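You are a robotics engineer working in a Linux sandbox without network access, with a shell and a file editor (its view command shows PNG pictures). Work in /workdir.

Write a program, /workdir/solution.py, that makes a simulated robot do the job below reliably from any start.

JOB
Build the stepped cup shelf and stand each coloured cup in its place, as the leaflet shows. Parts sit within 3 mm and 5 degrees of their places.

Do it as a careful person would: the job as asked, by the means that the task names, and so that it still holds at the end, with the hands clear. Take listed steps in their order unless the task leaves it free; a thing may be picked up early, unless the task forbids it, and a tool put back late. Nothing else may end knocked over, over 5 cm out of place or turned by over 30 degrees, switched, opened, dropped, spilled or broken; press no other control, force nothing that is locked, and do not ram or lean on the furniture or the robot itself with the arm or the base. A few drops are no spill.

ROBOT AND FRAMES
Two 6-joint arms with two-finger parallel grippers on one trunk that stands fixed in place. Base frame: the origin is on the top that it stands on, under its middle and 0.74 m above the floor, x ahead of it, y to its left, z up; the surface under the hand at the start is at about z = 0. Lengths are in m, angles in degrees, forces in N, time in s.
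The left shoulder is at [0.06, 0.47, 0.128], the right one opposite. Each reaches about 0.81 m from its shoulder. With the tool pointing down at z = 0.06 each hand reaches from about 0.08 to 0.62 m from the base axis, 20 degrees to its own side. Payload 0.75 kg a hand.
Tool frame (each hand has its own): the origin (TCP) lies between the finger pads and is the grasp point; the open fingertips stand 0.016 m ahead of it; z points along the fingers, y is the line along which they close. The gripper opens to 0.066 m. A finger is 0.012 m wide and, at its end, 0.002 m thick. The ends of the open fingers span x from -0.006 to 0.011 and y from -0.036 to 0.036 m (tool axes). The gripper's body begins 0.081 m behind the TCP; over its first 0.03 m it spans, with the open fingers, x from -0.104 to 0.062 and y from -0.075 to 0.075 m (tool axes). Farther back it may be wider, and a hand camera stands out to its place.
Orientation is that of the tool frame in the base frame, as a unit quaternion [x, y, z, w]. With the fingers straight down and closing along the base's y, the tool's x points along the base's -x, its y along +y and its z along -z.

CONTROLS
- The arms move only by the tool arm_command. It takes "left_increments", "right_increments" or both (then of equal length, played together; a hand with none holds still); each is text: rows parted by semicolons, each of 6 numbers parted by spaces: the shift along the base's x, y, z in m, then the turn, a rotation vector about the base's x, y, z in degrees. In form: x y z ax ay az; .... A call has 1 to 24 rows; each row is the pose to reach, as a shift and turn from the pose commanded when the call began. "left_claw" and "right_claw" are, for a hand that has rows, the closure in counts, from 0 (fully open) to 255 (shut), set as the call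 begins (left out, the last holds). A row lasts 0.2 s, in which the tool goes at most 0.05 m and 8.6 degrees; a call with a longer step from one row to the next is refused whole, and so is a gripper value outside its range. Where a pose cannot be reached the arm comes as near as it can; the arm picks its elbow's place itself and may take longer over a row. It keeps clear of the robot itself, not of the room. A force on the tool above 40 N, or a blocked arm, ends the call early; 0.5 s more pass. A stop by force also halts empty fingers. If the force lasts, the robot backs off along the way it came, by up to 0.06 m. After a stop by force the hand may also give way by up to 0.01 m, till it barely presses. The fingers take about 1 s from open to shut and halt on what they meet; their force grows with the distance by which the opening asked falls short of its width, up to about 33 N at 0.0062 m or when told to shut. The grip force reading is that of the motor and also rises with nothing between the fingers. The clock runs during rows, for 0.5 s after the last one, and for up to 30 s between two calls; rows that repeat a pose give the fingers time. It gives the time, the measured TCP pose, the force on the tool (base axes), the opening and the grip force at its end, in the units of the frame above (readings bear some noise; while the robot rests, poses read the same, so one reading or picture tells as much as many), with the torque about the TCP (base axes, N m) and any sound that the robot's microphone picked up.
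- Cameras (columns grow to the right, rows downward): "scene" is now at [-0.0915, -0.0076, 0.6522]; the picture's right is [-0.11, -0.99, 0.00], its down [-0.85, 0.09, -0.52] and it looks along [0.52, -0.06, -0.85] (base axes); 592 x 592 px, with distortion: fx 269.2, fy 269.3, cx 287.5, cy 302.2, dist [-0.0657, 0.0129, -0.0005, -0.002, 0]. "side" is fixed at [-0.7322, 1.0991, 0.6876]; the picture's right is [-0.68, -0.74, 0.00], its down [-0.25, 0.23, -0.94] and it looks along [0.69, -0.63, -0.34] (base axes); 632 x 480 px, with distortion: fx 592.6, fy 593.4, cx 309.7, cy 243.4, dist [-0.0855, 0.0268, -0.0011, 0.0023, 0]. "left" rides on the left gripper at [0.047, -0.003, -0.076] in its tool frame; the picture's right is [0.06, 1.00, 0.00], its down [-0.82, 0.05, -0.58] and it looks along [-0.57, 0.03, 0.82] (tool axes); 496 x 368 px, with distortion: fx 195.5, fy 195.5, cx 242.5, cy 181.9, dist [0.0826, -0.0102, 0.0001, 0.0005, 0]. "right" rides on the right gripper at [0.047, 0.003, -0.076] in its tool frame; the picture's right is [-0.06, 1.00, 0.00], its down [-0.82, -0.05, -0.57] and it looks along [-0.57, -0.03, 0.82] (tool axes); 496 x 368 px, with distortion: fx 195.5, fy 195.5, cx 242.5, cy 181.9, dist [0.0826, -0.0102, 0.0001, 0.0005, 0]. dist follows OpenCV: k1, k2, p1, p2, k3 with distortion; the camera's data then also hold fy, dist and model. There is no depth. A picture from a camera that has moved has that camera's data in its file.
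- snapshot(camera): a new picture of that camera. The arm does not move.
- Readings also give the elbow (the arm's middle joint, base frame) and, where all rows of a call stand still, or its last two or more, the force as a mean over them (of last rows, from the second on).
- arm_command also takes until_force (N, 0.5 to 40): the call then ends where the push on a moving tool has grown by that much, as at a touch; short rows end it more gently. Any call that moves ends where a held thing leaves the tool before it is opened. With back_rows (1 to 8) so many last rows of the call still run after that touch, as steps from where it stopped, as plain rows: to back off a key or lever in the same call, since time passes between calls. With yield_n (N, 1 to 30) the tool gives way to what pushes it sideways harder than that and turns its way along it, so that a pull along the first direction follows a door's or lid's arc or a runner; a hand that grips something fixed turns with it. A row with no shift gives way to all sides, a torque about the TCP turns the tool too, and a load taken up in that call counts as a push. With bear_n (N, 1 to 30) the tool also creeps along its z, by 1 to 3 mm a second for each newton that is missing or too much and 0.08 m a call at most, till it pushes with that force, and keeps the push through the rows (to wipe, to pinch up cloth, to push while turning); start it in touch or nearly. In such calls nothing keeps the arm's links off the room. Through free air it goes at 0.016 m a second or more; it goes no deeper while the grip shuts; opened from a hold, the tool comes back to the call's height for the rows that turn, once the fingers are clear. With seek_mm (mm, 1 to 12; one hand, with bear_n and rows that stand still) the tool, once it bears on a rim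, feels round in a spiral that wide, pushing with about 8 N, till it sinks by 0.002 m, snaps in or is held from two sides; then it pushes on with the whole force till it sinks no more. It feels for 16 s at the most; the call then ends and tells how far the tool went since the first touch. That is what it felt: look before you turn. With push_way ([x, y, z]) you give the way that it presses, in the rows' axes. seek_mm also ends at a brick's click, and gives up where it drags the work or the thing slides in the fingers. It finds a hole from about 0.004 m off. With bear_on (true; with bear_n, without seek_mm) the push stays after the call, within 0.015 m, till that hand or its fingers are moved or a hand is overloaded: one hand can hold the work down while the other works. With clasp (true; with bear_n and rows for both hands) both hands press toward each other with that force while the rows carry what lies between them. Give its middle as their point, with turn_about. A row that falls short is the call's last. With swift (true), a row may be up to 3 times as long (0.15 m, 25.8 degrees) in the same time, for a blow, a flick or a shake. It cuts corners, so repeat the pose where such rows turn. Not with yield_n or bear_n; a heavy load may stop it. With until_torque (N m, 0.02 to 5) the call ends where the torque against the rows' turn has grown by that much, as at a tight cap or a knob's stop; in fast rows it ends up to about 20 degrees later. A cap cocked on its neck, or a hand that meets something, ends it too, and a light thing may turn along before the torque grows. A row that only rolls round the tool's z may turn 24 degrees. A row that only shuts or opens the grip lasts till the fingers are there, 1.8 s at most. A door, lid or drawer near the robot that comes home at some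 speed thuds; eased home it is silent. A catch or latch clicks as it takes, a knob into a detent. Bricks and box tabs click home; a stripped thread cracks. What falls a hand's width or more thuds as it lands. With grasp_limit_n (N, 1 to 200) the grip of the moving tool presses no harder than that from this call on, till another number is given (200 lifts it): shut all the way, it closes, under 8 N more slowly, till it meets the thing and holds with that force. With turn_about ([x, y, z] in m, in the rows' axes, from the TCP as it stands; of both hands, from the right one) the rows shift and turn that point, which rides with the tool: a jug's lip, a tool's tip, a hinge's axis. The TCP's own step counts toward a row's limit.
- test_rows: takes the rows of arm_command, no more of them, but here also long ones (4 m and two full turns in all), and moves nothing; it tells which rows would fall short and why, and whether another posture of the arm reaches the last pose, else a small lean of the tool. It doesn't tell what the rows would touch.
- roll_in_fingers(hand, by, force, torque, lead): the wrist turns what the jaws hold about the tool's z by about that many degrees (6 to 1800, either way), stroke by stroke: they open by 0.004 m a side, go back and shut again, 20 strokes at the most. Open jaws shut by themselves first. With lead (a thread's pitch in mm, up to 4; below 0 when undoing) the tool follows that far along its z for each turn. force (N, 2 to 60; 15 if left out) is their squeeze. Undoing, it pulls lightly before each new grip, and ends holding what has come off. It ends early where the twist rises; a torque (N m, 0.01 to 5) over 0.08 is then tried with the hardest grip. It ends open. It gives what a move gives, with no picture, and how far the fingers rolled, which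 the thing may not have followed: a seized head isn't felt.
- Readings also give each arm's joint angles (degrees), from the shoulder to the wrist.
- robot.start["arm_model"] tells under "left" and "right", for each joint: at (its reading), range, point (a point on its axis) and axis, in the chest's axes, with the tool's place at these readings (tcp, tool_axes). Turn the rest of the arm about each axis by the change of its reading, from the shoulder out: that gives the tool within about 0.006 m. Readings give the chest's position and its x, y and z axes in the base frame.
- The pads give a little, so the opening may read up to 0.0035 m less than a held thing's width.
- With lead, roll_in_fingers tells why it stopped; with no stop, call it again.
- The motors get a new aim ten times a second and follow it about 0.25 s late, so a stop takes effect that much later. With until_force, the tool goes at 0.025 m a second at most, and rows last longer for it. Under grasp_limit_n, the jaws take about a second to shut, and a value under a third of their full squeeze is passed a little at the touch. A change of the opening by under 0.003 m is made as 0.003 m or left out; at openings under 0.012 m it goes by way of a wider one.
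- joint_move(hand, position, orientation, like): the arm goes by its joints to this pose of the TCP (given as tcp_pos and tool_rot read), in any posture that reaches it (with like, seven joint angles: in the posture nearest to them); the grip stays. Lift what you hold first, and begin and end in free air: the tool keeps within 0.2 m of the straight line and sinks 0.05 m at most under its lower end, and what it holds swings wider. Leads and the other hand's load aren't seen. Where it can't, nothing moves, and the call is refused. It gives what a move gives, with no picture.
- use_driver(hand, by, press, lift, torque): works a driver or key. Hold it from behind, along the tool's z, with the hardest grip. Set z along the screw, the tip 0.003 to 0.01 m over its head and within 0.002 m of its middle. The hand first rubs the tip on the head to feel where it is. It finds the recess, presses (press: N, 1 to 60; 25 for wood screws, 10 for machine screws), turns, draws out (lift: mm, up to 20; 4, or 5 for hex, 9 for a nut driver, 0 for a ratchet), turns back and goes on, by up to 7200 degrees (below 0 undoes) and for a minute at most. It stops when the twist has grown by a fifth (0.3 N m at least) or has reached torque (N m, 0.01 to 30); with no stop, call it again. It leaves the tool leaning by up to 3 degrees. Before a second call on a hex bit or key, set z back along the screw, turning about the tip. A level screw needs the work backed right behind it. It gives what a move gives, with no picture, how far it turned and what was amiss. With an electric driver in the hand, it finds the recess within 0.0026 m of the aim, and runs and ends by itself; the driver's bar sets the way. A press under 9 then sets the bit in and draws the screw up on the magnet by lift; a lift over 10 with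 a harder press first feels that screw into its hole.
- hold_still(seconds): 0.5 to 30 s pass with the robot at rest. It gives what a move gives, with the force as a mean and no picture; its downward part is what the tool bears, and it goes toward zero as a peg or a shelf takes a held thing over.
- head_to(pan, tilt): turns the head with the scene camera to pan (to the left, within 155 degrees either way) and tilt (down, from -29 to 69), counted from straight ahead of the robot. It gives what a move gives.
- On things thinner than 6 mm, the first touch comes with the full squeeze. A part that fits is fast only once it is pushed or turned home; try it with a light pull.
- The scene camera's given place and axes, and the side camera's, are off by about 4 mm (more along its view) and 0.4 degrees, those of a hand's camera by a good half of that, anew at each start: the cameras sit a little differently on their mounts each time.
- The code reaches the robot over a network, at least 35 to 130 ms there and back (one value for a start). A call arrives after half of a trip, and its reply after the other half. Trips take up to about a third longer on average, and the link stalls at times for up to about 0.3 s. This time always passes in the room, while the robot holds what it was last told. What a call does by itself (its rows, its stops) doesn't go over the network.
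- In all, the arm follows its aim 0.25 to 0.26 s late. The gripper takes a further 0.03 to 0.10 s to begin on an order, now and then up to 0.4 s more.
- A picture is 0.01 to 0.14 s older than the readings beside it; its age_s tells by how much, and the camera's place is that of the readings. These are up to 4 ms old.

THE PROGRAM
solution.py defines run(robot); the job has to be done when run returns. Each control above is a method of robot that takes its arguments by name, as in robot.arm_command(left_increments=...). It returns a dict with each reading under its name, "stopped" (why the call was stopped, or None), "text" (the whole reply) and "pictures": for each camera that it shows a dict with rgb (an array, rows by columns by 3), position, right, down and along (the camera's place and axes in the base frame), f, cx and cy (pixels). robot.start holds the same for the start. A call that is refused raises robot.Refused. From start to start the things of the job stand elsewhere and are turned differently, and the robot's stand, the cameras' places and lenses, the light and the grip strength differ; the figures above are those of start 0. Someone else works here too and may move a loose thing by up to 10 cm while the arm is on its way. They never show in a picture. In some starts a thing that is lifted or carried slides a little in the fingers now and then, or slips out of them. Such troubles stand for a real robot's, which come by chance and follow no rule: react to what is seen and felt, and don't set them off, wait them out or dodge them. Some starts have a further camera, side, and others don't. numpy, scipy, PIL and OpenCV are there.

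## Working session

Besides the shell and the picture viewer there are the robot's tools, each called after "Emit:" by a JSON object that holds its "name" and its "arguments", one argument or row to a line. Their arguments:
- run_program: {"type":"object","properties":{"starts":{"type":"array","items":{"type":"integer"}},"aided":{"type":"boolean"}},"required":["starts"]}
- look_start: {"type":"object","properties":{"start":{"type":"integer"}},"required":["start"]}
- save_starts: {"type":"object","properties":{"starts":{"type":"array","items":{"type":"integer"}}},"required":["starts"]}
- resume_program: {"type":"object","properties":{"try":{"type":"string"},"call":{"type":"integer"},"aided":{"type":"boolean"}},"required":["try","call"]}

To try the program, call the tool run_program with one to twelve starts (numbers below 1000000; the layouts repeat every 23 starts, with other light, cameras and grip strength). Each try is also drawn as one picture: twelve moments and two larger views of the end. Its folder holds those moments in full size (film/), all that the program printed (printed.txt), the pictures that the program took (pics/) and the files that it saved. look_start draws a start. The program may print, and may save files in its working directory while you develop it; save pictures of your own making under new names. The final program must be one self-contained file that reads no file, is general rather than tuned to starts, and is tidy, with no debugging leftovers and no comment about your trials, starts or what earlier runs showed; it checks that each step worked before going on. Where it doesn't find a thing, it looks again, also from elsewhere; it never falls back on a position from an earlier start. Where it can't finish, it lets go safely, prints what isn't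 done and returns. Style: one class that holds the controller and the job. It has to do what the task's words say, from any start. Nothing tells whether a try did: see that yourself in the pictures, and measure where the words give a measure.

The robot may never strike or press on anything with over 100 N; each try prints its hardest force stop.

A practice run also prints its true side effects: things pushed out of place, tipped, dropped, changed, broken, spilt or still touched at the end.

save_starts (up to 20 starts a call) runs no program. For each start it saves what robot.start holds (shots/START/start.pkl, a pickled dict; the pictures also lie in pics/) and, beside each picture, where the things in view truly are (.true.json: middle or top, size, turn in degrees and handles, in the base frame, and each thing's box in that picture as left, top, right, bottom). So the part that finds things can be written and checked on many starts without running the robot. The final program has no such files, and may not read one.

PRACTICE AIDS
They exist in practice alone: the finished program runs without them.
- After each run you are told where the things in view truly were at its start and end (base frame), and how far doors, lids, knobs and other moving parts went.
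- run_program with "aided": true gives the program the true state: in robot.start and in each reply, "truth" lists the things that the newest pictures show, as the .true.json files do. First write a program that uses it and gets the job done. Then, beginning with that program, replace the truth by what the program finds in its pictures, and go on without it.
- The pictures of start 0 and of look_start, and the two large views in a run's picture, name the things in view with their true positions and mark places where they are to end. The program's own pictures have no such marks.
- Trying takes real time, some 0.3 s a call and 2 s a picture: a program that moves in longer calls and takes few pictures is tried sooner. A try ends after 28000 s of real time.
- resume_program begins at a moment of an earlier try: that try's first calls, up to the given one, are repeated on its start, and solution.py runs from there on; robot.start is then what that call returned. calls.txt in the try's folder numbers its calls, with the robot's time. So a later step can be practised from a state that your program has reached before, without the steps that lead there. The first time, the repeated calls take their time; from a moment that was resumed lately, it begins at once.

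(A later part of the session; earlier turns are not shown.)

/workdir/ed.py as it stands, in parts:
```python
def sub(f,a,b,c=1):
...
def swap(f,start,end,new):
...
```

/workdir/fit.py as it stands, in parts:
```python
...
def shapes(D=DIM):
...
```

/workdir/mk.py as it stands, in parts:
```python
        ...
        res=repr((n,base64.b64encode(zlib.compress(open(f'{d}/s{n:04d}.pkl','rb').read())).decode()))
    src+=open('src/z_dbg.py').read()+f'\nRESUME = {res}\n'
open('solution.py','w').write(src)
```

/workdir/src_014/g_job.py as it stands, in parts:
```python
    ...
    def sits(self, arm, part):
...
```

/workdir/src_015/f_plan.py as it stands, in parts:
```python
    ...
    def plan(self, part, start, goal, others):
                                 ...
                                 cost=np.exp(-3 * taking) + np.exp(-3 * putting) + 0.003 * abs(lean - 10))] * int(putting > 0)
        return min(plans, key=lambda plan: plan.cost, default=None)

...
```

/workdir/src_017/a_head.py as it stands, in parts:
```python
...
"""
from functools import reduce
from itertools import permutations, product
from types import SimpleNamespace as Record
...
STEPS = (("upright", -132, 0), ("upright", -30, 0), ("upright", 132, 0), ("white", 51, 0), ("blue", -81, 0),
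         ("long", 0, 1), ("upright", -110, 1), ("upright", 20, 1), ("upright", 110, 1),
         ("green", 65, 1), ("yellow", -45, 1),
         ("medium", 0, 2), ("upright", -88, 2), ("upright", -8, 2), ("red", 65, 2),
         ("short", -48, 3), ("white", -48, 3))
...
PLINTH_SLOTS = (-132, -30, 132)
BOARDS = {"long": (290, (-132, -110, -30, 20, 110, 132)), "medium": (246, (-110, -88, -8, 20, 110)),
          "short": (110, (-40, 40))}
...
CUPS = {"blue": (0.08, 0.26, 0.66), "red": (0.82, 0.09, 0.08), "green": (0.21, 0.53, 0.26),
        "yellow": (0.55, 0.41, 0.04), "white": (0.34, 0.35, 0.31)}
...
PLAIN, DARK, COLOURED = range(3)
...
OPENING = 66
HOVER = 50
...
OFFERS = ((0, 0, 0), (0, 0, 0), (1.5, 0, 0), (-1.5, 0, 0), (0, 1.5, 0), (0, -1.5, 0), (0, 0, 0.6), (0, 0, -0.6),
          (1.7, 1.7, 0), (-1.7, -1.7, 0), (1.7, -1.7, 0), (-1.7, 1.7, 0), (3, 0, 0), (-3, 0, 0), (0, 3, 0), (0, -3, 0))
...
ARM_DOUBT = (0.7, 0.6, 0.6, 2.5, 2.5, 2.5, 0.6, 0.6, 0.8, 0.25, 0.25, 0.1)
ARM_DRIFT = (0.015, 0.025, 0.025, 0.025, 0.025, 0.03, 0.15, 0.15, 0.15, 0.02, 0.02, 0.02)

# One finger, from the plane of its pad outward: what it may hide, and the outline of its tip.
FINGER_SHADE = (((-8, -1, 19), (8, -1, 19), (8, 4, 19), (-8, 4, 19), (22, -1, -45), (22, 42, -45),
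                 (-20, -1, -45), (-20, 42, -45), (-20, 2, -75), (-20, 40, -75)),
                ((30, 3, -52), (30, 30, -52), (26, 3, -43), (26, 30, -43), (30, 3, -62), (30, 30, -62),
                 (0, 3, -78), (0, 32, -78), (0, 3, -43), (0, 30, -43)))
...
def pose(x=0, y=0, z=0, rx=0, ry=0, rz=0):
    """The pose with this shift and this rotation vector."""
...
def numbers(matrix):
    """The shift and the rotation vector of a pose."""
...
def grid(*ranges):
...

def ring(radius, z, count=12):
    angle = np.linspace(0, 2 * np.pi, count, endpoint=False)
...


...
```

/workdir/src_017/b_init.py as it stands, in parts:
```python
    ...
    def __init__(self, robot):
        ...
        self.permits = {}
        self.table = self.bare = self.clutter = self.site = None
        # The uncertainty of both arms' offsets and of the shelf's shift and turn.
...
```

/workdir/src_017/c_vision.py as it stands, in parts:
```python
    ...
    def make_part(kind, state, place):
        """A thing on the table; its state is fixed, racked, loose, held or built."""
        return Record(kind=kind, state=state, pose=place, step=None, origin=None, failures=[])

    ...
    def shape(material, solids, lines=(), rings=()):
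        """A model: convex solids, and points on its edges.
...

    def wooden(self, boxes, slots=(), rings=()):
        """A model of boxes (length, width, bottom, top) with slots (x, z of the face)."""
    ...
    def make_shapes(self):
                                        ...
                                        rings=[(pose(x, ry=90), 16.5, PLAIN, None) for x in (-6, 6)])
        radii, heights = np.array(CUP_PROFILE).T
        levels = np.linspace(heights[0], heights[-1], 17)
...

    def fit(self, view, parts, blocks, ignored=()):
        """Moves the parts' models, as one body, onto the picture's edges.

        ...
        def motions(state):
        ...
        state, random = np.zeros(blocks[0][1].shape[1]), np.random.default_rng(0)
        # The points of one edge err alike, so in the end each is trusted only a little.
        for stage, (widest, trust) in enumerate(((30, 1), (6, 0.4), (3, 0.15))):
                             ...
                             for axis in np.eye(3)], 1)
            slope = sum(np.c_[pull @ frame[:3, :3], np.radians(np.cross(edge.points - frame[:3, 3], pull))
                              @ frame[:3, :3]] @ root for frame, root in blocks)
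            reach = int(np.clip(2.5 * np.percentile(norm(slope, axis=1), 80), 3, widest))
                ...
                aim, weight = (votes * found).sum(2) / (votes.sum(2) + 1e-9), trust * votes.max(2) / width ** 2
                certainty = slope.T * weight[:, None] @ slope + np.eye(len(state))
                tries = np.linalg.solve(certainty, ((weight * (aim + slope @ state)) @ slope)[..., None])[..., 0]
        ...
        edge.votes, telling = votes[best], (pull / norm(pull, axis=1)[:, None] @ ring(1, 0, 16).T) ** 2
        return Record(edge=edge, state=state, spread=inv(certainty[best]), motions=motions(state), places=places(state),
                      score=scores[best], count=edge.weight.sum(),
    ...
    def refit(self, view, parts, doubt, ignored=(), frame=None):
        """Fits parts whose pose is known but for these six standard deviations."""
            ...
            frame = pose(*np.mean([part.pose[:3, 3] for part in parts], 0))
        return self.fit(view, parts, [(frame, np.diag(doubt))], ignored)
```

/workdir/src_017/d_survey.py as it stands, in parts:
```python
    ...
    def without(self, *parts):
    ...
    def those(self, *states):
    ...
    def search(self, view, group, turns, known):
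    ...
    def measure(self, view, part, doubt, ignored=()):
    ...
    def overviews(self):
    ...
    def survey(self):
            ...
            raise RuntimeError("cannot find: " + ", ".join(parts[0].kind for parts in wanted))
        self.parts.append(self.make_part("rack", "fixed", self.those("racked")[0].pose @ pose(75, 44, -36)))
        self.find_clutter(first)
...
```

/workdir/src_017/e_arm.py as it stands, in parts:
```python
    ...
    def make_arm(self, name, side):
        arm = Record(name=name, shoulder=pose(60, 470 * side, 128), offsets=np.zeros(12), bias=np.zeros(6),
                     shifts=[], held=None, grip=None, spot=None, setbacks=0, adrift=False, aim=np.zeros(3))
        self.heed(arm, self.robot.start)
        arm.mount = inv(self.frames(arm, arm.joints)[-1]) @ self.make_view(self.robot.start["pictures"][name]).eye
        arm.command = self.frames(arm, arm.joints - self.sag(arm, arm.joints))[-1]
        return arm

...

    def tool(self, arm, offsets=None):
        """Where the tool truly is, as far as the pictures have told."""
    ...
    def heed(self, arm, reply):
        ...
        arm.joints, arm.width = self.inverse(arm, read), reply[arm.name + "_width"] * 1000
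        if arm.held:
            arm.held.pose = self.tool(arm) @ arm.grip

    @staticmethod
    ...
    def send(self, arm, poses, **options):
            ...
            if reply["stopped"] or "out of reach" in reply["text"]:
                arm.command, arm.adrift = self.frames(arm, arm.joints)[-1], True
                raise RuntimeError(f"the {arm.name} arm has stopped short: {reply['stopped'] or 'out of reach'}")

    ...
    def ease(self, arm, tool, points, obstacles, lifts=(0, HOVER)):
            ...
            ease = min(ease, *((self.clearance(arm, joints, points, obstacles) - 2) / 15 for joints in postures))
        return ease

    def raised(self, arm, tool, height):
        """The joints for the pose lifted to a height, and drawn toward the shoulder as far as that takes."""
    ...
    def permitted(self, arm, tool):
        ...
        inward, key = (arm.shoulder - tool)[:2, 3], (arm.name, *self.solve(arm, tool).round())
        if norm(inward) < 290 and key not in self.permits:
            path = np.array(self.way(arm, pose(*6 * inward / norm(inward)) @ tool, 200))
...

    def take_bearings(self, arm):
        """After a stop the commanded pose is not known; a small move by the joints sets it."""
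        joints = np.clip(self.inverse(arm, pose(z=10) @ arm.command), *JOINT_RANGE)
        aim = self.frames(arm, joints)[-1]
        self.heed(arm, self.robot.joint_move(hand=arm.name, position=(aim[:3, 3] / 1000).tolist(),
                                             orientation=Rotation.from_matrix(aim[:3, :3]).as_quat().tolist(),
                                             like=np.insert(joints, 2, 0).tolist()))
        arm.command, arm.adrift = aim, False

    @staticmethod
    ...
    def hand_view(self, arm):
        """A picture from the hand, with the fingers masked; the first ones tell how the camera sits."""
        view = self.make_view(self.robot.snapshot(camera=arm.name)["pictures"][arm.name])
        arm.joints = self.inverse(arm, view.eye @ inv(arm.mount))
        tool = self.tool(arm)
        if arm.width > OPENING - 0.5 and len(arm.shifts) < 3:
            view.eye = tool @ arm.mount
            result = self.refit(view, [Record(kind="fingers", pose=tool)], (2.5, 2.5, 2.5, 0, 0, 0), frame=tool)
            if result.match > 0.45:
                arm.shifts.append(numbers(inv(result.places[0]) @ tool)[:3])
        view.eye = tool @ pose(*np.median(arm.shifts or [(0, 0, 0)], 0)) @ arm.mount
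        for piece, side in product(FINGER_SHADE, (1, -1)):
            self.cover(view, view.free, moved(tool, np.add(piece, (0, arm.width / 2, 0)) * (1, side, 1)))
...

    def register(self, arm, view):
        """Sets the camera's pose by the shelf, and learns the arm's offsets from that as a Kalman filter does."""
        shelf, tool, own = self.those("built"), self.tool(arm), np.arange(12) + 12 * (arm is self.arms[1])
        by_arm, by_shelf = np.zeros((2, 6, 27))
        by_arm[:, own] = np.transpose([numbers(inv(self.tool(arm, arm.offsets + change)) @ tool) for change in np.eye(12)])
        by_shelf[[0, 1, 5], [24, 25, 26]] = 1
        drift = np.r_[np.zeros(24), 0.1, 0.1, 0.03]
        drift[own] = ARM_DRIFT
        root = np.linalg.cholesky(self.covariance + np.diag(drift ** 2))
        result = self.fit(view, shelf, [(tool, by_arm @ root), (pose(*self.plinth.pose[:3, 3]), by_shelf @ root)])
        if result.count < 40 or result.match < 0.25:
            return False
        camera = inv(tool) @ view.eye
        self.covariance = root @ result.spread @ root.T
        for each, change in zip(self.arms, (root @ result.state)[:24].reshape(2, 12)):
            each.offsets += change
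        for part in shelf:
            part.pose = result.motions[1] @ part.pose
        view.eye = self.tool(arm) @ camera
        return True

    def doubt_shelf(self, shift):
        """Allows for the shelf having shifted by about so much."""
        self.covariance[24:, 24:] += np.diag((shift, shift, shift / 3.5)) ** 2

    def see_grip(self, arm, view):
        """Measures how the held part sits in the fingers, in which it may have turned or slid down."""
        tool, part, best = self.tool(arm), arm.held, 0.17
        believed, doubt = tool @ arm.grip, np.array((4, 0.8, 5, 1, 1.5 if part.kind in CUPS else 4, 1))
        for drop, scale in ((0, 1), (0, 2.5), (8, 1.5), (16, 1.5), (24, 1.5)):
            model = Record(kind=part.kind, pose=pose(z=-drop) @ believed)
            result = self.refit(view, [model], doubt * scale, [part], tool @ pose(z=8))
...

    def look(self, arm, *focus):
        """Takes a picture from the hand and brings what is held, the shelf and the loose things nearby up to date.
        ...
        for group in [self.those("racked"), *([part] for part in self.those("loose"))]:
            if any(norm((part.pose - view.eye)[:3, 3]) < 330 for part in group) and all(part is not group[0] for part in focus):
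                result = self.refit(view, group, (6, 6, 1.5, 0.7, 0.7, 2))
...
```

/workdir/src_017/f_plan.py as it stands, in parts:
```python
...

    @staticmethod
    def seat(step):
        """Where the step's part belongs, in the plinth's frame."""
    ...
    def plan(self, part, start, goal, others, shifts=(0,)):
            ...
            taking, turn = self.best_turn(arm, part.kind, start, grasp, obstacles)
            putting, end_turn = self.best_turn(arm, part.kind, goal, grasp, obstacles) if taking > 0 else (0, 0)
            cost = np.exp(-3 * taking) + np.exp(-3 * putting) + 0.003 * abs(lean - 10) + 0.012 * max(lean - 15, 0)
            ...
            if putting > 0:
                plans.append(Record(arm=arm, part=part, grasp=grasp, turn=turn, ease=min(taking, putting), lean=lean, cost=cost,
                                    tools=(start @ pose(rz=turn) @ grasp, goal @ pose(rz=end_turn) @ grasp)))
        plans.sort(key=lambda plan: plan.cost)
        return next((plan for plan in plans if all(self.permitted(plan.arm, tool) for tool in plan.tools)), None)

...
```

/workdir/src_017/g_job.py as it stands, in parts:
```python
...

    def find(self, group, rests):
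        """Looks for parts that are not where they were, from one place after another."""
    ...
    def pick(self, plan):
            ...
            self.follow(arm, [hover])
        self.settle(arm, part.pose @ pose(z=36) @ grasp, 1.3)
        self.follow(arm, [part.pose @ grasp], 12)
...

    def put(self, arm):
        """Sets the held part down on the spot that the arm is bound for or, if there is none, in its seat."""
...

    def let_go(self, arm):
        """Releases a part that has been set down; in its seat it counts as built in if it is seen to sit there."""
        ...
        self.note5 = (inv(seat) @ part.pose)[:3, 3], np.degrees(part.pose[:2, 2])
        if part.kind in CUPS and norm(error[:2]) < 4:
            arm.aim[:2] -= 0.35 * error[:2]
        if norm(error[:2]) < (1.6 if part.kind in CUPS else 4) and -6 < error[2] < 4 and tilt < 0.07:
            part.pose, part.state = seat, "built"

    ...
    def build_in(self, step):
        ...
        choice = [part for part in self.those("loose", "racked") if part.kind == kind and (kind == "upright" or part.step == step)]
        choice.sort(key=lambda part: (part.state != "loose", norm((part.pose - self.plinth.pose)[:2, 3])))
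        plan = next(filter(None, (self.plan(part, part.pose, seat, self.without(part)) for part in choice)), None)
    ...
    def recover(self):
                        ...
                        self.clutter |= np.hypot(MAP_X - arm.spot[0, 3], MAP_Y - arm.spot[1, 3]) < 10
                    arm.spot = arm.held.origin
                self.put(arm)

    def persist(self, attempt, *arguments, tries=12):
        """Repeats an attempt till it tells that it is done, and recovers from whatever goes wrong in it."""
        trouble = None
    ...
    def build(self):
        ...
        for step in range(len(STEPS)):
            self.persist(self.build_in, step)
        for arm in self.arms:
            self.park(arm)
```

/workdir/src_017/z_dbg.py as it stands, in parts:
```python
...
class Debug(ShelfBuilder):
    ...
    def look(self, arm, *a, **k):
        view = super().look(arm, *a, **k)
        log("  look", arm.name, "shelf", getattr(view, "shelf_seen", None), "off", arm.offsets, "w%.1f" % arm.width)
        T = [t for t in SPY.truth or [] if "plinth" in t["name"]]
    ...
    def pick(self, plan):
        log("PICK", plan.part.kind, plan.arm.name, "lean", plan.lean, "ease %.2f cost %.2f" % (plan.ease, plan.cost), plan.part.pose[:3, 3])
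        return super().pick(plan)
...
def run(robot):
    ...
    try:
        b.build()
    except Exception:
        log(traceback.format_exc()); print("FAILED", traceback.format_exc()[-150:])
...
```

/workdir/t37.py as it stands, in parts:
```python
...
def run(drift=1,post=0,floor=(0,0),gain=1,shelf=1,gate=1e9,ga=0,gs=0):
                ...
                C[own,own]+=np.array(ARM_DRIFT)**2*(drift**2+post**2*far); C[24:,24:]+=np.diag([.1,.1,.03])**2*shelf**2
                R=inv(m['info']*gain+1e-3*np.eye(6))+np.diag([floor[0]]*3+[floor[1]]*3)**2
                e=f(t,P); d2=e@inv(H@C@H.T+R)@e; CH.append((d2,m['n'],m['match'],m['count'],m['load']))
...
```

View /workdir/v/b.jpg

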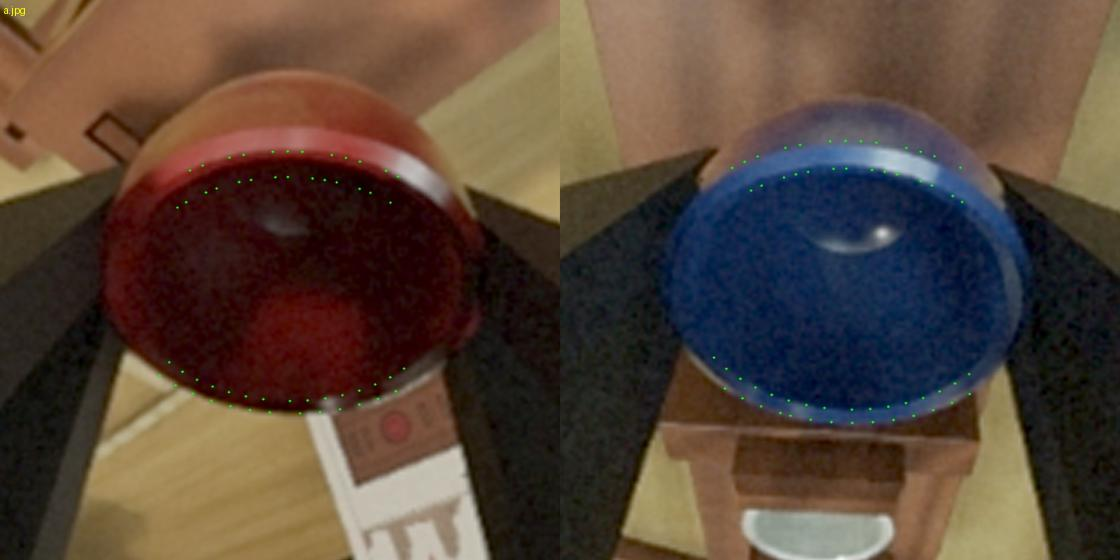

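```bash
cd /workdir && cat > t43.py <<'E'
from t42 import *
kinds=list(CUPS) if sys.argv[1]=='c' else ['upright','long','medium']
R={}
for B,arm,view,m in views(kinds,1 if sys.argv[1]=='c' else 2):
    g=arm.grip; row=[]; part=arm.held
    B.shapes['upright']=make(B,(5.7,28.8,28,4.3,15,36.2,39,1.9,16))
    for k in(0,1):
        if k: view.free[3:-3,3:-3]=1
        arm.grip=g; B.see_grip(arm,view); r=B.refit(view,[part],(.3,)*6); row.append(np.r_[err(arm,m),r.match])
    R.setdefault(part.kind,[]).append(row)
for k,v in R.items(): print(k,len(v),np.mean(v,0)[0][[0,2,3,5]],np.std(v,0)[0][:4],'nomask',np.mean(v,0)[1][[0,2,3,5]],np.std(v,0)[1][:4],'max',np.abs(v).max(0)[:,0],'minmatch',np.min(v,0)[:,5])
E
export OMP_NUM_THREADS=1 OPENBLAS_NUM_THREADS=1; (timeout 560 python3 t43.py c > v/l1 2>&1 &  timeout 560 python3 t43.py w > v/l2 2>&1; wait); cat v/l1 v/l2
```

```text
blue 19 [-0.07 -0.19  0.10  0.61] [0.86 0.45 0.73 0.36] nomask [0.19 0.05 0.22 0.53] [0.53 0.46 0.56 0.41] max [2.70 1.27] minmatch [0.50 0.36]
green 18 [-0.27 -0.36 -0.08  0.60] [0.48 0.46 0.51 0.40] nomask [0.11 0.00 0.19 0.51] [0.46 0.47 0.23 0.47] max [1.38 0.87] minmatch [0.43 0.41]
yellow 20 [-0.02 -0.36 -0.07  0.49] [0.68 0.37 0.66 0.29] nomask [ 0.24 -0.07  0.15  0.47] [0.50 0.39 0.45 0.51] max [1.57 1.20] minmatch [0.38 0.35]
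red 19 [ 0.13 -0.23 -0.08  0.51] [1.10 0.51 0.86 0.21] nomask [ 0.32 -0.00  0.28  0.41] [0.70 0.48 0.42 0.30] max [3.60 1.67] minmatch [0.38 0.27]
white 25 [ 0.27  0.08 -0.17  0.54] [0.69 0.55 0.73 0.39] nomask [ 0.23  0.04 -0.18  0.45] [0.54 0.57 0.47 0.51] max [2.30 1.17] minmatch [0.39 0.31]
upright 80 [ 0.08 -0.32 -0.54  0.48] [0.58 0.61 0.72 0.65] nomask [-0.00 -0.39 -0.48  0.49] [0.58 0.61 0.70 0.65] max [1.41 1.46] minmatch [0.36 0.39]
```

```bash
cd /workdir && grep -h "SITS \(long\|medium\|short\|upright\)" runs/01[78]*/log.txt | python3 -c "
import sys,re,numpy as np
np.set_printoptions(precision=1,suppress=True)
R={}
for l in sys.stdin:
    m=re.search(r'SITS (\w+) (\w+) \[(.*)\]',l)
    if m: R.setdefault(m[1],[]).append(np.array(m[3].split(),float))
    if not m or m[2]=='False': print(l.strip())
for k,v in R.items(): print(k,len(v),np.mean(v,0),np.std(v,0),np.abs(v).max(0))
"
cat > e1.py <<'E'
from ed import *
# ---- head
sub('a_head.py','from functools import reduce\nfrom itertools import permutations, product','from contextlib import suppress\nfrom itertools import chain, permutations, product')
sub('a_head.py','''def ring(radius''','''def rectangle(length, width, z):
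    return grid((-length / 2, length / 2), (-width / 2, width / 2), (z,))[[0, 2, 3, 1]]


def ring(radius''')
sub('a_head.py','''ARM_DRIFT = (0.015, 0.025, 0.025, 0.025, 0.025, 0.03, 0.15, 0.15, 0.15, 0.02, 0.02, 0.02)
''','''ARM_DRIFT = (0.015, 0.025, 0.025, 0.025, 0.025, 0.03, 0.15, 0.15, 0.15, 0.02, 0.02, 0.02)
# How much farther than that the shelf is looked for in a picture.
LEEWAY = (3, 3, 3, 1, 1, 1)
''')
# ---- vision
swap('c_vision.py','    def wooden(','        radii, heights','''    def wooden(self, blocks, slots=(), rings=()):
        """A model of convex blocks, each a stack of rectangles (length, width, z), with slots (x, z of the face)."""
        solids = [np.vstack([rectangle(*level) for level in block]) for block in blocks]
        loops = [(loop, PLAIN) for corners in solids for loop in corners.reshape(-1, 4, 3)]
        loops += [(rectangle(9, 31, z)[::np.sign(z)] + (x, 0, 0), DARK) for x, z in slots]
        lines = [(loop[i - 1], loop[i], mark) for loop, mark in loops for i in range(4)]
        lines += [(start, end, PLAIN) for corners in solids for start, end in zip(corners, corners[4:])]
        return self.shape("wood", solids, lines, rings)

    def make_shapes(self):
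        """The models of all things; wooden parts are as large as their eased edges make them look."""
        shapes = {kind: self.wooden([[(length, 57.7, z) for z in (-6, 6)]], list(product(slots, (-6, 6))))
                  for kind, (length, slots) in BOARDS.items()}
        shapes["plinth"] = self.wooden([[(310, 104, -12), (310, 104, -2)], [(300, 94, -2), (300, 94, 12)]],
                                       [(x, 12) for x in PLINTH_SLOTS])
        tenons = [[(8.6, 30, 28 * end), (8.6, 30, 36.2 * end), (4.8, 26.2, 39 * end)] for end in (1, -1)]
        shapes["upright"] = self.wooden([[(11.4, 57.6, -28), (11.4, 57.6, 28)], *tenons],
                                        rings=[(pose(x, ry=90), 16, PLAIN, None) for x in (-5.7, 5.7)])
''')
swap('c_vision.py','    def fit(self','        # The points of one edge','''    def fit(self, view, parts, frame, root, ignored=()):
        """Moves the parts' models, as one body, onto the picture's edges.

        They move by a shift and a turn in the frame, which is the root times six independent unknowns of unit spread.
        """
        def places(state):
            return [frame @ pose(*root @ state) @ inv(frame) @ part.pose for part in parts]

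        state, random = np.zeros(6), np.random.default_rng(0)
''')
sub('c_vision.py','''            slope = sum(np.c_[pull @ frame[:3, :3], np.radians(np.cross(edge.points - frame[:3, 3], pull))
                              @ frame[:3, :3]] @ root for frame, root in blocks)''','''            twist = np.radians(np.cross(edge.points - frame[:3, 3], pull))
            slope = np.c_[pull @ frame[:3, :3], twist @ frame[:3, :3]] @ root''')
sub('c_vision.py','np.eye(len(state))','np.eye(6)')
sub('c_vision.py','spread=inv(certainty[best]), motions=motions(state), places','certainty=certainty[best], places')
sub('c_vision.py','[(frame, np.diag(doubt))], ignored','frame, np.diag(doubt), ignored')
# ---- survey
sub('d_survey.py','''        self.parts.append(self.make_part("rack", "fixed", self.those("racked")[0].pose @ pose(75, 44, -36)))''','''        self.rack = self.make_part("rack", "fixed", self.those("racked")[0].pose @ pose(75, 44, -36))
        self.parts.append(self.rack)''')
sub('b_init.py','self.clutter = self.site = None','self.clutter = self.site = self.rack = None')
# ---- arm
sub('e_arm.py','spot=None, setbacks=0, adrift=False, aim=np.zeros(3))','taken=None, spot=None, setbacks=0, adrift=False)')
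sub('e_arm.py','''        arm.command = self.frames(arm, arm.joints - self.sag(arm, arm.joints))[-1]
        return arm''','''        self.guess_command(arm)
        return arm''')
sub('e_arm.py','''    def tool(self, arm, offsets''','''    def guess_command(self, arm):
        arm.command = self.frames(arm, arm.joints - self.sag(arm, arm.joints))[-1]

    def tool(self, arm, offsets''')
sub('e_arm.py','''                arm.command, arm.adrift = self.frames(arm, arm.joints)[-1], True
''','''                self.guess_command(arm)
                arm.adrift = True
''')
sub('e_arm.py','''        return ease

''','''        return ease if ease <= 0 or self.permitted(arm, pose(z=lifts[0]) @ tool) else -1

''')
sub('e_arm.py','norm(inward) < 290','norm(inward) < 225')
swap('e_arm.py','    def take_bearings','    @staticmethod\n    def parking','''    def take_bearings(self, arm):
        """After a stop the commanded pose is known only roughly; a move by the joints, out in the open, sets it."""
        arm.adrift = False
        self.park(arm)
        self.heed(arm, self.robot.joint_move(hand=arm.name, position=(arm.command[:3, 3] / 1000).tolist(),
                                             orientation=Rotation.from_matrix(arm.command[:3, :3]).as_quat().tolist(),
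                                             like=np.insert(arm.joints, 2, 0).tolist()))

''')
sub('e_arm.py','''        for piece, side in product(FINGER_SHADE''','''        if arm.held:
            self.see_grip(arm, view)
        for piece, side in product(FINGER_SHADE''')
sub('e_arm.py','"""A picture from the hand, with the fingers masked; the first ones tell how the camera sits."""','"""A picture from the hand, with the fingers masked; it tells how the camera and a held part sit."""')
swap('e_arm.py','    def register(','    def doubt_shelf','''    def register(self, arm, view):
        """Sets the camera's pose by the shelf, and learns the arm's offsets from that as a Kalman filter does."""
        def shift(x, y, turn):
            return pose(x, y) @ self.plinth.pose @ pose(rz=turn) @ inv(self.plinth.pose)

        shelf, tool, own = self.those("built"), self.tool(arm), np.arange(12) + 12 * (arm is self.arms[1])
        effect = np.zeros((6, 27))
        effect[:, own] = np.transpose([numbers(inv(self.tool(arm, arm.offsets + change)) @ tool) for change in np.eye(12)])
        effect[:, 24:] = np.transpose([numbers(inv(tool) @ shift(*change) @ tool) for change in np.eye(3)])
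        root = np.linalg.cholesky(effect @ self.covariance @ effect.T + np.diag(LEEWAY) ** 2)
        result = self.fit(view, shelf, tool, root)
        if result.count < 40 or result.match < 0.25:
            return False
        self.covariance[own, own] += np.square(ARM_DRIFT)
        self.doubt_shelf(0.1)
        effect, news, evidence = inv(root) @ effect, result.certainty - 0.99 * np.eye(6), result.certainty @ result.state
        # If the picture differs too much from what was expected, the shelf has been nudged.
        self.note6 = evidence @ inv(news + news @ effect @ self.covariance @ effect.T @ news) @ evidence
        if self.note6 > 40:
            self.doubt_shelf(2)
        self.covariance = inv(inv(self.covariance) + effect.T @ news @ effect)
        change, camera = self.covariance @ effect.T @ evidence, inv(tool) @ view.eye
        for each, offsets in zip(self.arms, change[:24].reshape(2, 12)):
            each.offsets += offsets
        motion = shift(*change[24:])
        for part in shelf:
            part.pose = motion @ part.pose
        view.eye = self.tool(arm) @ camera
        return True

''')
swap('e_arm.py','    def look(self','        if arm.held:\n            arm.held.pose = self.tool(arm) @ arm.grip\n        for group','''    def lose_shelf(self):
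        """Has the shelf looked for, unless that has just been done."""
        if not self.shelf_sure:
            self.shelf_lost = True
            raise RuntimeError("the shelf is not where it was")

    def look(self, arm, focus=None):
        """Takes a picture from the hand and brings what is held, the shelf and the loose things nearby up to date.

        The part in focus is left to the caller, but for the plinth: that has to be seen.
        """
        view = self.hand_view(arm)
        near = self.site is not None and not self.shelf_lost and norm((self.plinth.pose - view.eye)[:2, 3]) < 380
        view.shelf_seen = (focus is self.plinth or near) and self.register(arm, view)
        if focus is self.plinth and not view.shelf_seen:
            self.lose_shelf()
''')
sub('e_arm.py','all(part is not group[0] for part in focus)','group[0] is not focus')
# ---- plan
sub('f_plan.py','''        plans.sort(key=lambda plan: plan.cost)
        return next((plan for plan in plans if all(self.permitted(plan.arm, tool) for tool in plan.tools)), None)''','''        return min(plans, key=lambda plan: plan.cost, default=None)''')
sub('f_plan.py','''            putting, end_turn = self.best_turn(arm, part.kind, goal, grasp, obstacles) if taking > 0 else (0, 0)''','''            putting = taking > 0 and self.best_turn(arm, part.kind, goal, grasp, obstacles)[0]''')
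sub('f_plan.py','''ease=min(taking, putting), lean=lean, cost=cost,
                                    tools=(start @ pose(rz=turn) @ grasp, goal @ pose(rz=end_turn) @ grasp)))''','''lean=lean, cost=cost))''')
# ---- job
swap('g_job.py','    def find(self','        self.settle(arm, part.pose @ pose(z=36)','''    def find(self, group, rests, *views):
        """Looks for parts that are not where they were: in the pictures at hand, then from one place after another."""
        if not any(self.locate(view, group, rests) for view in chain(views, self.overviews())):
            raise RuntimeError(f"the {group[0].kind} part is nowhere to be seen")

    def find_part(self, part, *views):
        if part.state == "racked":
            group, place = self.those("racked"), inv(part.pose) @ self.rack.pose
            self.find(group, [pose(z=8) @ inv(self.rack.pose) @ each.pose for each in group], *views)
            self.rack.pose = part.pose @ place
        else:
            rest = pose(z=6, ry=90) if part.kind == "upright" else pose(z=self.shapes[part.kind].height / 2)
            self.find([part], [rest], *views)

    def inspect(self, arm, part):
        """Measures a part from close by, and returns by how much its pose has changed."""
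        view = self.look(arm, part if part.state == "loose" else None)
        doubt = (2, 2, 1, 2, 2, 2) if part.state == "racked" else (8, 8, 5, 4, 4, 3) if part.kind in BOARDS else (8, 8, 3, 1, 1, 0)
        result = self.measure(view, part, doubt)
        if result.match < 0.25:
            self.find_part(part, view)
            raise RuntimeError(f"the {part.kind} part has moved")
        change, part.pose = numbers(inv(part.pose) @ result.places[0]), result.places[0]
        return norm(change[:3]), norm(change[3:])

    def pick(self, plan):
        arm, part, grasp = plan.arm, plan.part, plan.grasp
        part.pose = part.pose @ pose(rz=plan.turn)
        self.travel(arm, part.pose @ pose(z=HOVER) @ grasp)
        for _ in range(3):
            shift, turn = self.inspect(arm, part)
            if turn > 20 or self.ease(arm, part.pose @ grasp, self.hand_points(OPENING), self.obstacles(self.without(part))) < 0:
                raise RuntimeError(f"the {part.kind} part lies otherwise than planned")
            if shift < 10 and turn < 5:
                break
            self.follow(arm, [part.pose @ pose(z=HOVER) @ grasp])
''')
sub('g_job.py','''        tool = self.tool(arm)
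        slid = numbers(inv(tool) @ part.pose @ grasp)
        arm.held, arm.grip, part.state = part, pose(slid[0], 0, slid[2], ry=slid[4]) @ inv(grasp), "held"
        part.origin = tool @ arm.grip
        self.follow(arm, [pose(z=HOVER) @ tool], 12)''','''        arm.taken = self.tool(arm)
        slid = numbers(inv(arm.taken) @ part.pose @ grasp)
        arm.held, arm.grip, part.state = part, pose(slid[0], 0, slid[2], ry=slid[4]) @ inv(grasp), "held"
        part.origin = arm.taken @ arm.grip
        self.follow(arm, [pose(z=HOVER) @ arm.taken], 12)''')
swap('g_job.py','    def put(self','    def let_go','''    def take_back(self, arm):
        """Lets go of the held part where it was taken, with the hand turned as it was then."""
        tool = pose(*(arm.held.origin - arm.taken @ arm.grip)[:3, 3]) @ arm.taken
        self.travel(arm, pose(z=HOVER) @ tool)
        self.follow(arm, [pose(z=2) @ tool], 6)
        arm.held.pose = arm.held.origin
        self.release(arm)

    def put(self, arm):
        """Sets the held part down on the spot that the arm is bound for or, if there is none, in its seat."""
        part, spot, obstacles = arm.held, arm.spot, self.obstacles(self.without(arm.held))
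        joined = part.kind == "upright" and (spot is None or abs(spot[2, 2]) > 0.9) or part.kind in BOARDS and spot is None

        def goal():
            return self.plinth.pose @ self.seat(part.step) if spot is None else spot

        def tool(lift, x=0, y=0, spin=0):
            return pose(z=lift) @ goal() @ pose(x, y, rz=spin + turn) @ inv(arm.grip)

        def feasible(*place):
            return self.ease(arm, tool(*place), self.hand_points(OPENING), obstacles, (0,)) > -0.15

        def look_from(*place):
            self.follow(arm, [tool(*place)])
            seen = self.look(arm).shelf_seen
            if arm.width < 30:
                raise RuntimeError(f"the {part.kind} part has slipped out")
            if spot is not part.origin and not feasible(0):
                arm.spot = part.origin
                raise RuntimeError(f"the {part.kind} part has turned too far in the fingers")
            return seen

        def take_aim():
            seen = look_from(42)
            if spot is None and part.kind in BOARDS:
                # A board hides what lies under it, so the hand looks from both sides of the shelf.
                seen += sum(look_from(42, 0, y) for y in (75, -75) if feasible(42, 0, y))
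            if spot is None and not seen:
                self.lose_shelf()
            if spot is None:
                (self.follow(arm, [tool(28)]) if part.kind in BOARDS else look_from(20 if joined else 9))

        def height():
            return self.miss(arm, tool(0))[1]

        _, turn = self.best_turn(arm, part.kind, goal(), inv(arm.grip), obstacles, arm.joints)
        self.travel(arm, tool(46))
        for offer in OFFERS:
            take_aim()
            if not joined:
                self.settle(arm, tool(1.5), 0.6 if spot is None else 2, 1.3)
                return self.let_go(arm)
            # The first push is a light one, so that a tenon that misses its slot does no harm.
            self.settle(arm, tool(15.5, *offer), 0.8)
            self.follow(arm, [tool(3, *offer)], 4)
            if height() < 9:
                self.follow(arm, [tool(-2.5, *offer)], 4)
            if height() < 4:
                return self.let_go(arm)
            self.doubt_shelf(0.4)
        arm.spot = part.origin
        raise RuntimeError(f"the {part.kind} part does not go home")

''')
sub('g_job.py','''        if part.kind in CUPS and norm(error[:2]) < 4:
            arm.aim[:2] -= 0.35 * error[:2]
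        if norm(error[:2]) < (1.6 if part.kind in CUPS else 4) and -6 < error[2] < 4 and tilt < 0.07:
            part.pose, part.state = seat, "built"''','''        part.seatings += 1
        allowed = min(1.1 + 0.3 * part.seatings, 2.3) if part.kind in CUPS else 4
        if norm(error[:2]) < allowed and -6 < error[2] < 5 - tilt * self.shapes[part.kind].radius and tilt < 0.07:
            part.pose, part.state = seat, "built"''')
sub('c_vision.py','origin=None, failures=[])','origin=None, failures=[], seatings=0)')
sub('g_job.py','''                    arm.spot = arm.held.origin
                self.put(arm)''','''                    arm.spot = arm.held.origin
                if arm.spot is arm.held.origin and (arm.held.kind != "upright" or arm.setbacks > 4):
                    self.take_back(arm)
                else:
                    self.put(arm)''')
sub('g_job.py','''choice.sort(key=lambda part: (part.state != "loose", norm''','''choice.sort(key=lambda part: (part.state != "loose", len(part.failures) // 2, norm''')
swap('g_job.py','''            self.persist(self.build_in, step)''',None,'''            self.persist(self.build_in, step)

    def work(self):
        """Does as much of the job as can be done, takes the hands clear, and tells what is left."""
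        try:
            self.build()
        except (RuntimeError, self.robot.Refused) as error:
            print(f"Cannot go on: {error}.")
        for arm in self.arms * 3:
            with suppress(RuntimeError, self.robot.Refused):
                if arm.held:
                    self.take_back(arm)
                self.park(arm)
        done = [part.step for part in self.those("built")]
        left = [f"{step + 1} ({kind})" for step, (kind, _, _) in enumerate(STEPS) if step not in done]
        print("Steps not done: " + ", ".join(left) if left else "The shelf is built and the cups stand in their places.")
''')
# ---- debug
sub('z_dbg.py','''    def fit(self, view, parts, blocks, ignored=()):
        r = super().fit(view, parts, blocks, ignored)''','''    def fit(self, view, parts, *a):
        r = super().fit(view, parts, *a)''')
sub('z_dbg.py','"ease %.2f cost %.2f" % (plan.ease, plan.cost)','"cost %.2f" % plan.cost')
sub('z_dbg.py','getattr(view, "shelf_seen", None), "off"','getattr(view, "shelf_seen", None), "d%.0f" % getattr(self, "note6", 0), "off"')
sub('z_dbg.py','        b.build()\n','        b.work()\n')
sub('z_dbg.py','''    def let_go(self''','''    def take_back(self, arm):
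        log("TAKE BACK", arm.held.kind)
        return super().take_back(arm)

    def let_go(self''')
E
python3 e1.py && python3 -c "import dev" && python3 -m pyflakes core.py 2>&1 | head; cat t11.py t12.py | head -60
```

```text
upright 131 [ 0.2 -0.1 -0.8 -0.   0.6] [0.6 0.5 0.6 0.2 0.5] [1.5 1.5 2.2 0.6 1.9]
long 16 [-0.1 -0.1 -0.7 -0.1 -0.2] [0.8 0.5 0.7 0.3 0.4] [1.6 1.3 1.9 0.5 0.8]
medium 16 [-0.2  0.  -0.5  0.  -0.1] [0.5 0.4 0.5 0.2 0.3] [1.  0.9 1.3 0.3 0.8]
short 16 [-0.1 -0.3 -0.2  0.1 -0.1] [0.4 0.4 0.6 0.3 0.4] [0.8 1.2 1.1 0.7 0.8]
python3.13: No module named pyflakes
from dev import *
import types
B=ShelfBuilder.__new__(ShelfBuilder); B.shapes=B.make_shapes()
I=[]
loc=B.locate
def locate(v,g,r):
    global out
    ok=loc(v,g,r); d=min((g[0].pose[:3,3]-np.array(t['centre'])*1000 for t in T),key=norm)
    out+=f' |{g[0].kind[:2]} '+' '.join('%.0f/%.0f'%(100*a,100*b) for a,b in B.note[:2])+(' e%.0f'%norm(d) if norm(d)<40 else '')+('' if ok else ' MISSED'); return ok
B.locate=locate; B.robot=Record(head_to=lambda **k:0)
for s in map(int,sys.argv[1:]):
    t0=time.time(); T=truth(s); out=f'{s}'
    v=B.make_view(survey(s)[1][0]['pictures']['scene']); B.overviews=lambda:[v]; B.robot.start=survey(s)[0]; B.arms=[B.make_arm('left',1),B.make_arm('right',-1)]
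    for a in B.arms: a.joints=B.inverse(a,pose(280,a.shoulder[1,3]*48/47,300,ry=180))
    B.mask_arms(v)
    B.parts=[B.make_part(k,"fixed",p) for k,p in (('post',pose()),('foot',pose(60,470)),('foot',pose(60,-470)))]; B.plinth=B.make_part("plinth","built",pose(z=12))
    try: B.survey()
    except RuntimeError as e: print(e); B.find_clutter(v)
    print(out,'%.0fs'%(time.time()-t0))
    pickle.dump({k:getattr(B,k) for k in ('parts','plinth','walls','table','clutter','bare')},open(f'v/w{s}.pkl','wb'))
    im=B.on_map(v,v.image,0).astype(np.uint8); im[~B.bare]//=2; im[B.clutter]=(255,0,255); cv2.imwrite(f'v/w{s}.png',im[::-1,::-1,::-1])
    cv2.imwrite(f'v/d{s}.png',draw(v,[B.refit(v,[p],(.1,)*6) for p in B.parts if p.kind in BOARDS or p.kind=='leaflet'],3)[300:1200,800:])
# offline dry run of the planners on the surveyed layouts
from dev import *
def load(s):
    B=ShelfBuilder(Record(start=survey(s)[0])); B.__dict__.update(pickle.load(open(f'v/w{s}.pkl','rb'))); return B
if __name__=='__main__':
  for s in map(int,sys.argv[1:]):
    t0=time.time(); B=load(s); B.assign(); out=f'{s}:'; tests=[]
    B.robot.test_rows=lambda **k:(tests.append(0),{'text':''})[1]
    def carry(plan,spot=None):
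        global out
        part=plan.part
        if spot is not None:
            out+=f' {part.kind[:3]}>{plan.arm.name[0]}{plan.lean}({spot[0,3]:.0f},{spot[1,3]:.0f})'+(f'!{plan.ease:.1f}' if plan.ease<0.35 else ''); part.pose=spot
        else:
            out+=f' {part.kind[0]}{plan.arm.name[0].upper()}{plan.lean}'+(f'!{plan.ease:.1f}' if plan.ease<0.35 else '')
            part.pose=B.plinth.pose@B.seat(part.step); part.state='built'
    def drag(path,arm,pinch,n):
        global out
        B.plinth.pose=path[n-1]; out+=f' S{arm.name[0]}{n}'
    B.carry=carry; B.drag=drag; B.travel=lambda *a:0; B.look=lambda *a:0
    try:
        for i in range(12):
            if B.slide_plinth(): break
        B.site=B.plinth.pose; out+=f' [{B.site[0,3]:.0f},{B.site[1,3]:.0f}]'
        for i in range(8):
            if B.make_room(): break
        out+=' |'
        for k in range(len(STEPS)):
            for i in range(3):
                if B.build_in(k): break
    except RuntimeError as e: out+=' FAIL '+str(e)
    print(out,'T%d %.0fs'%(len(tests),time.time()-t0),flush=True)
```

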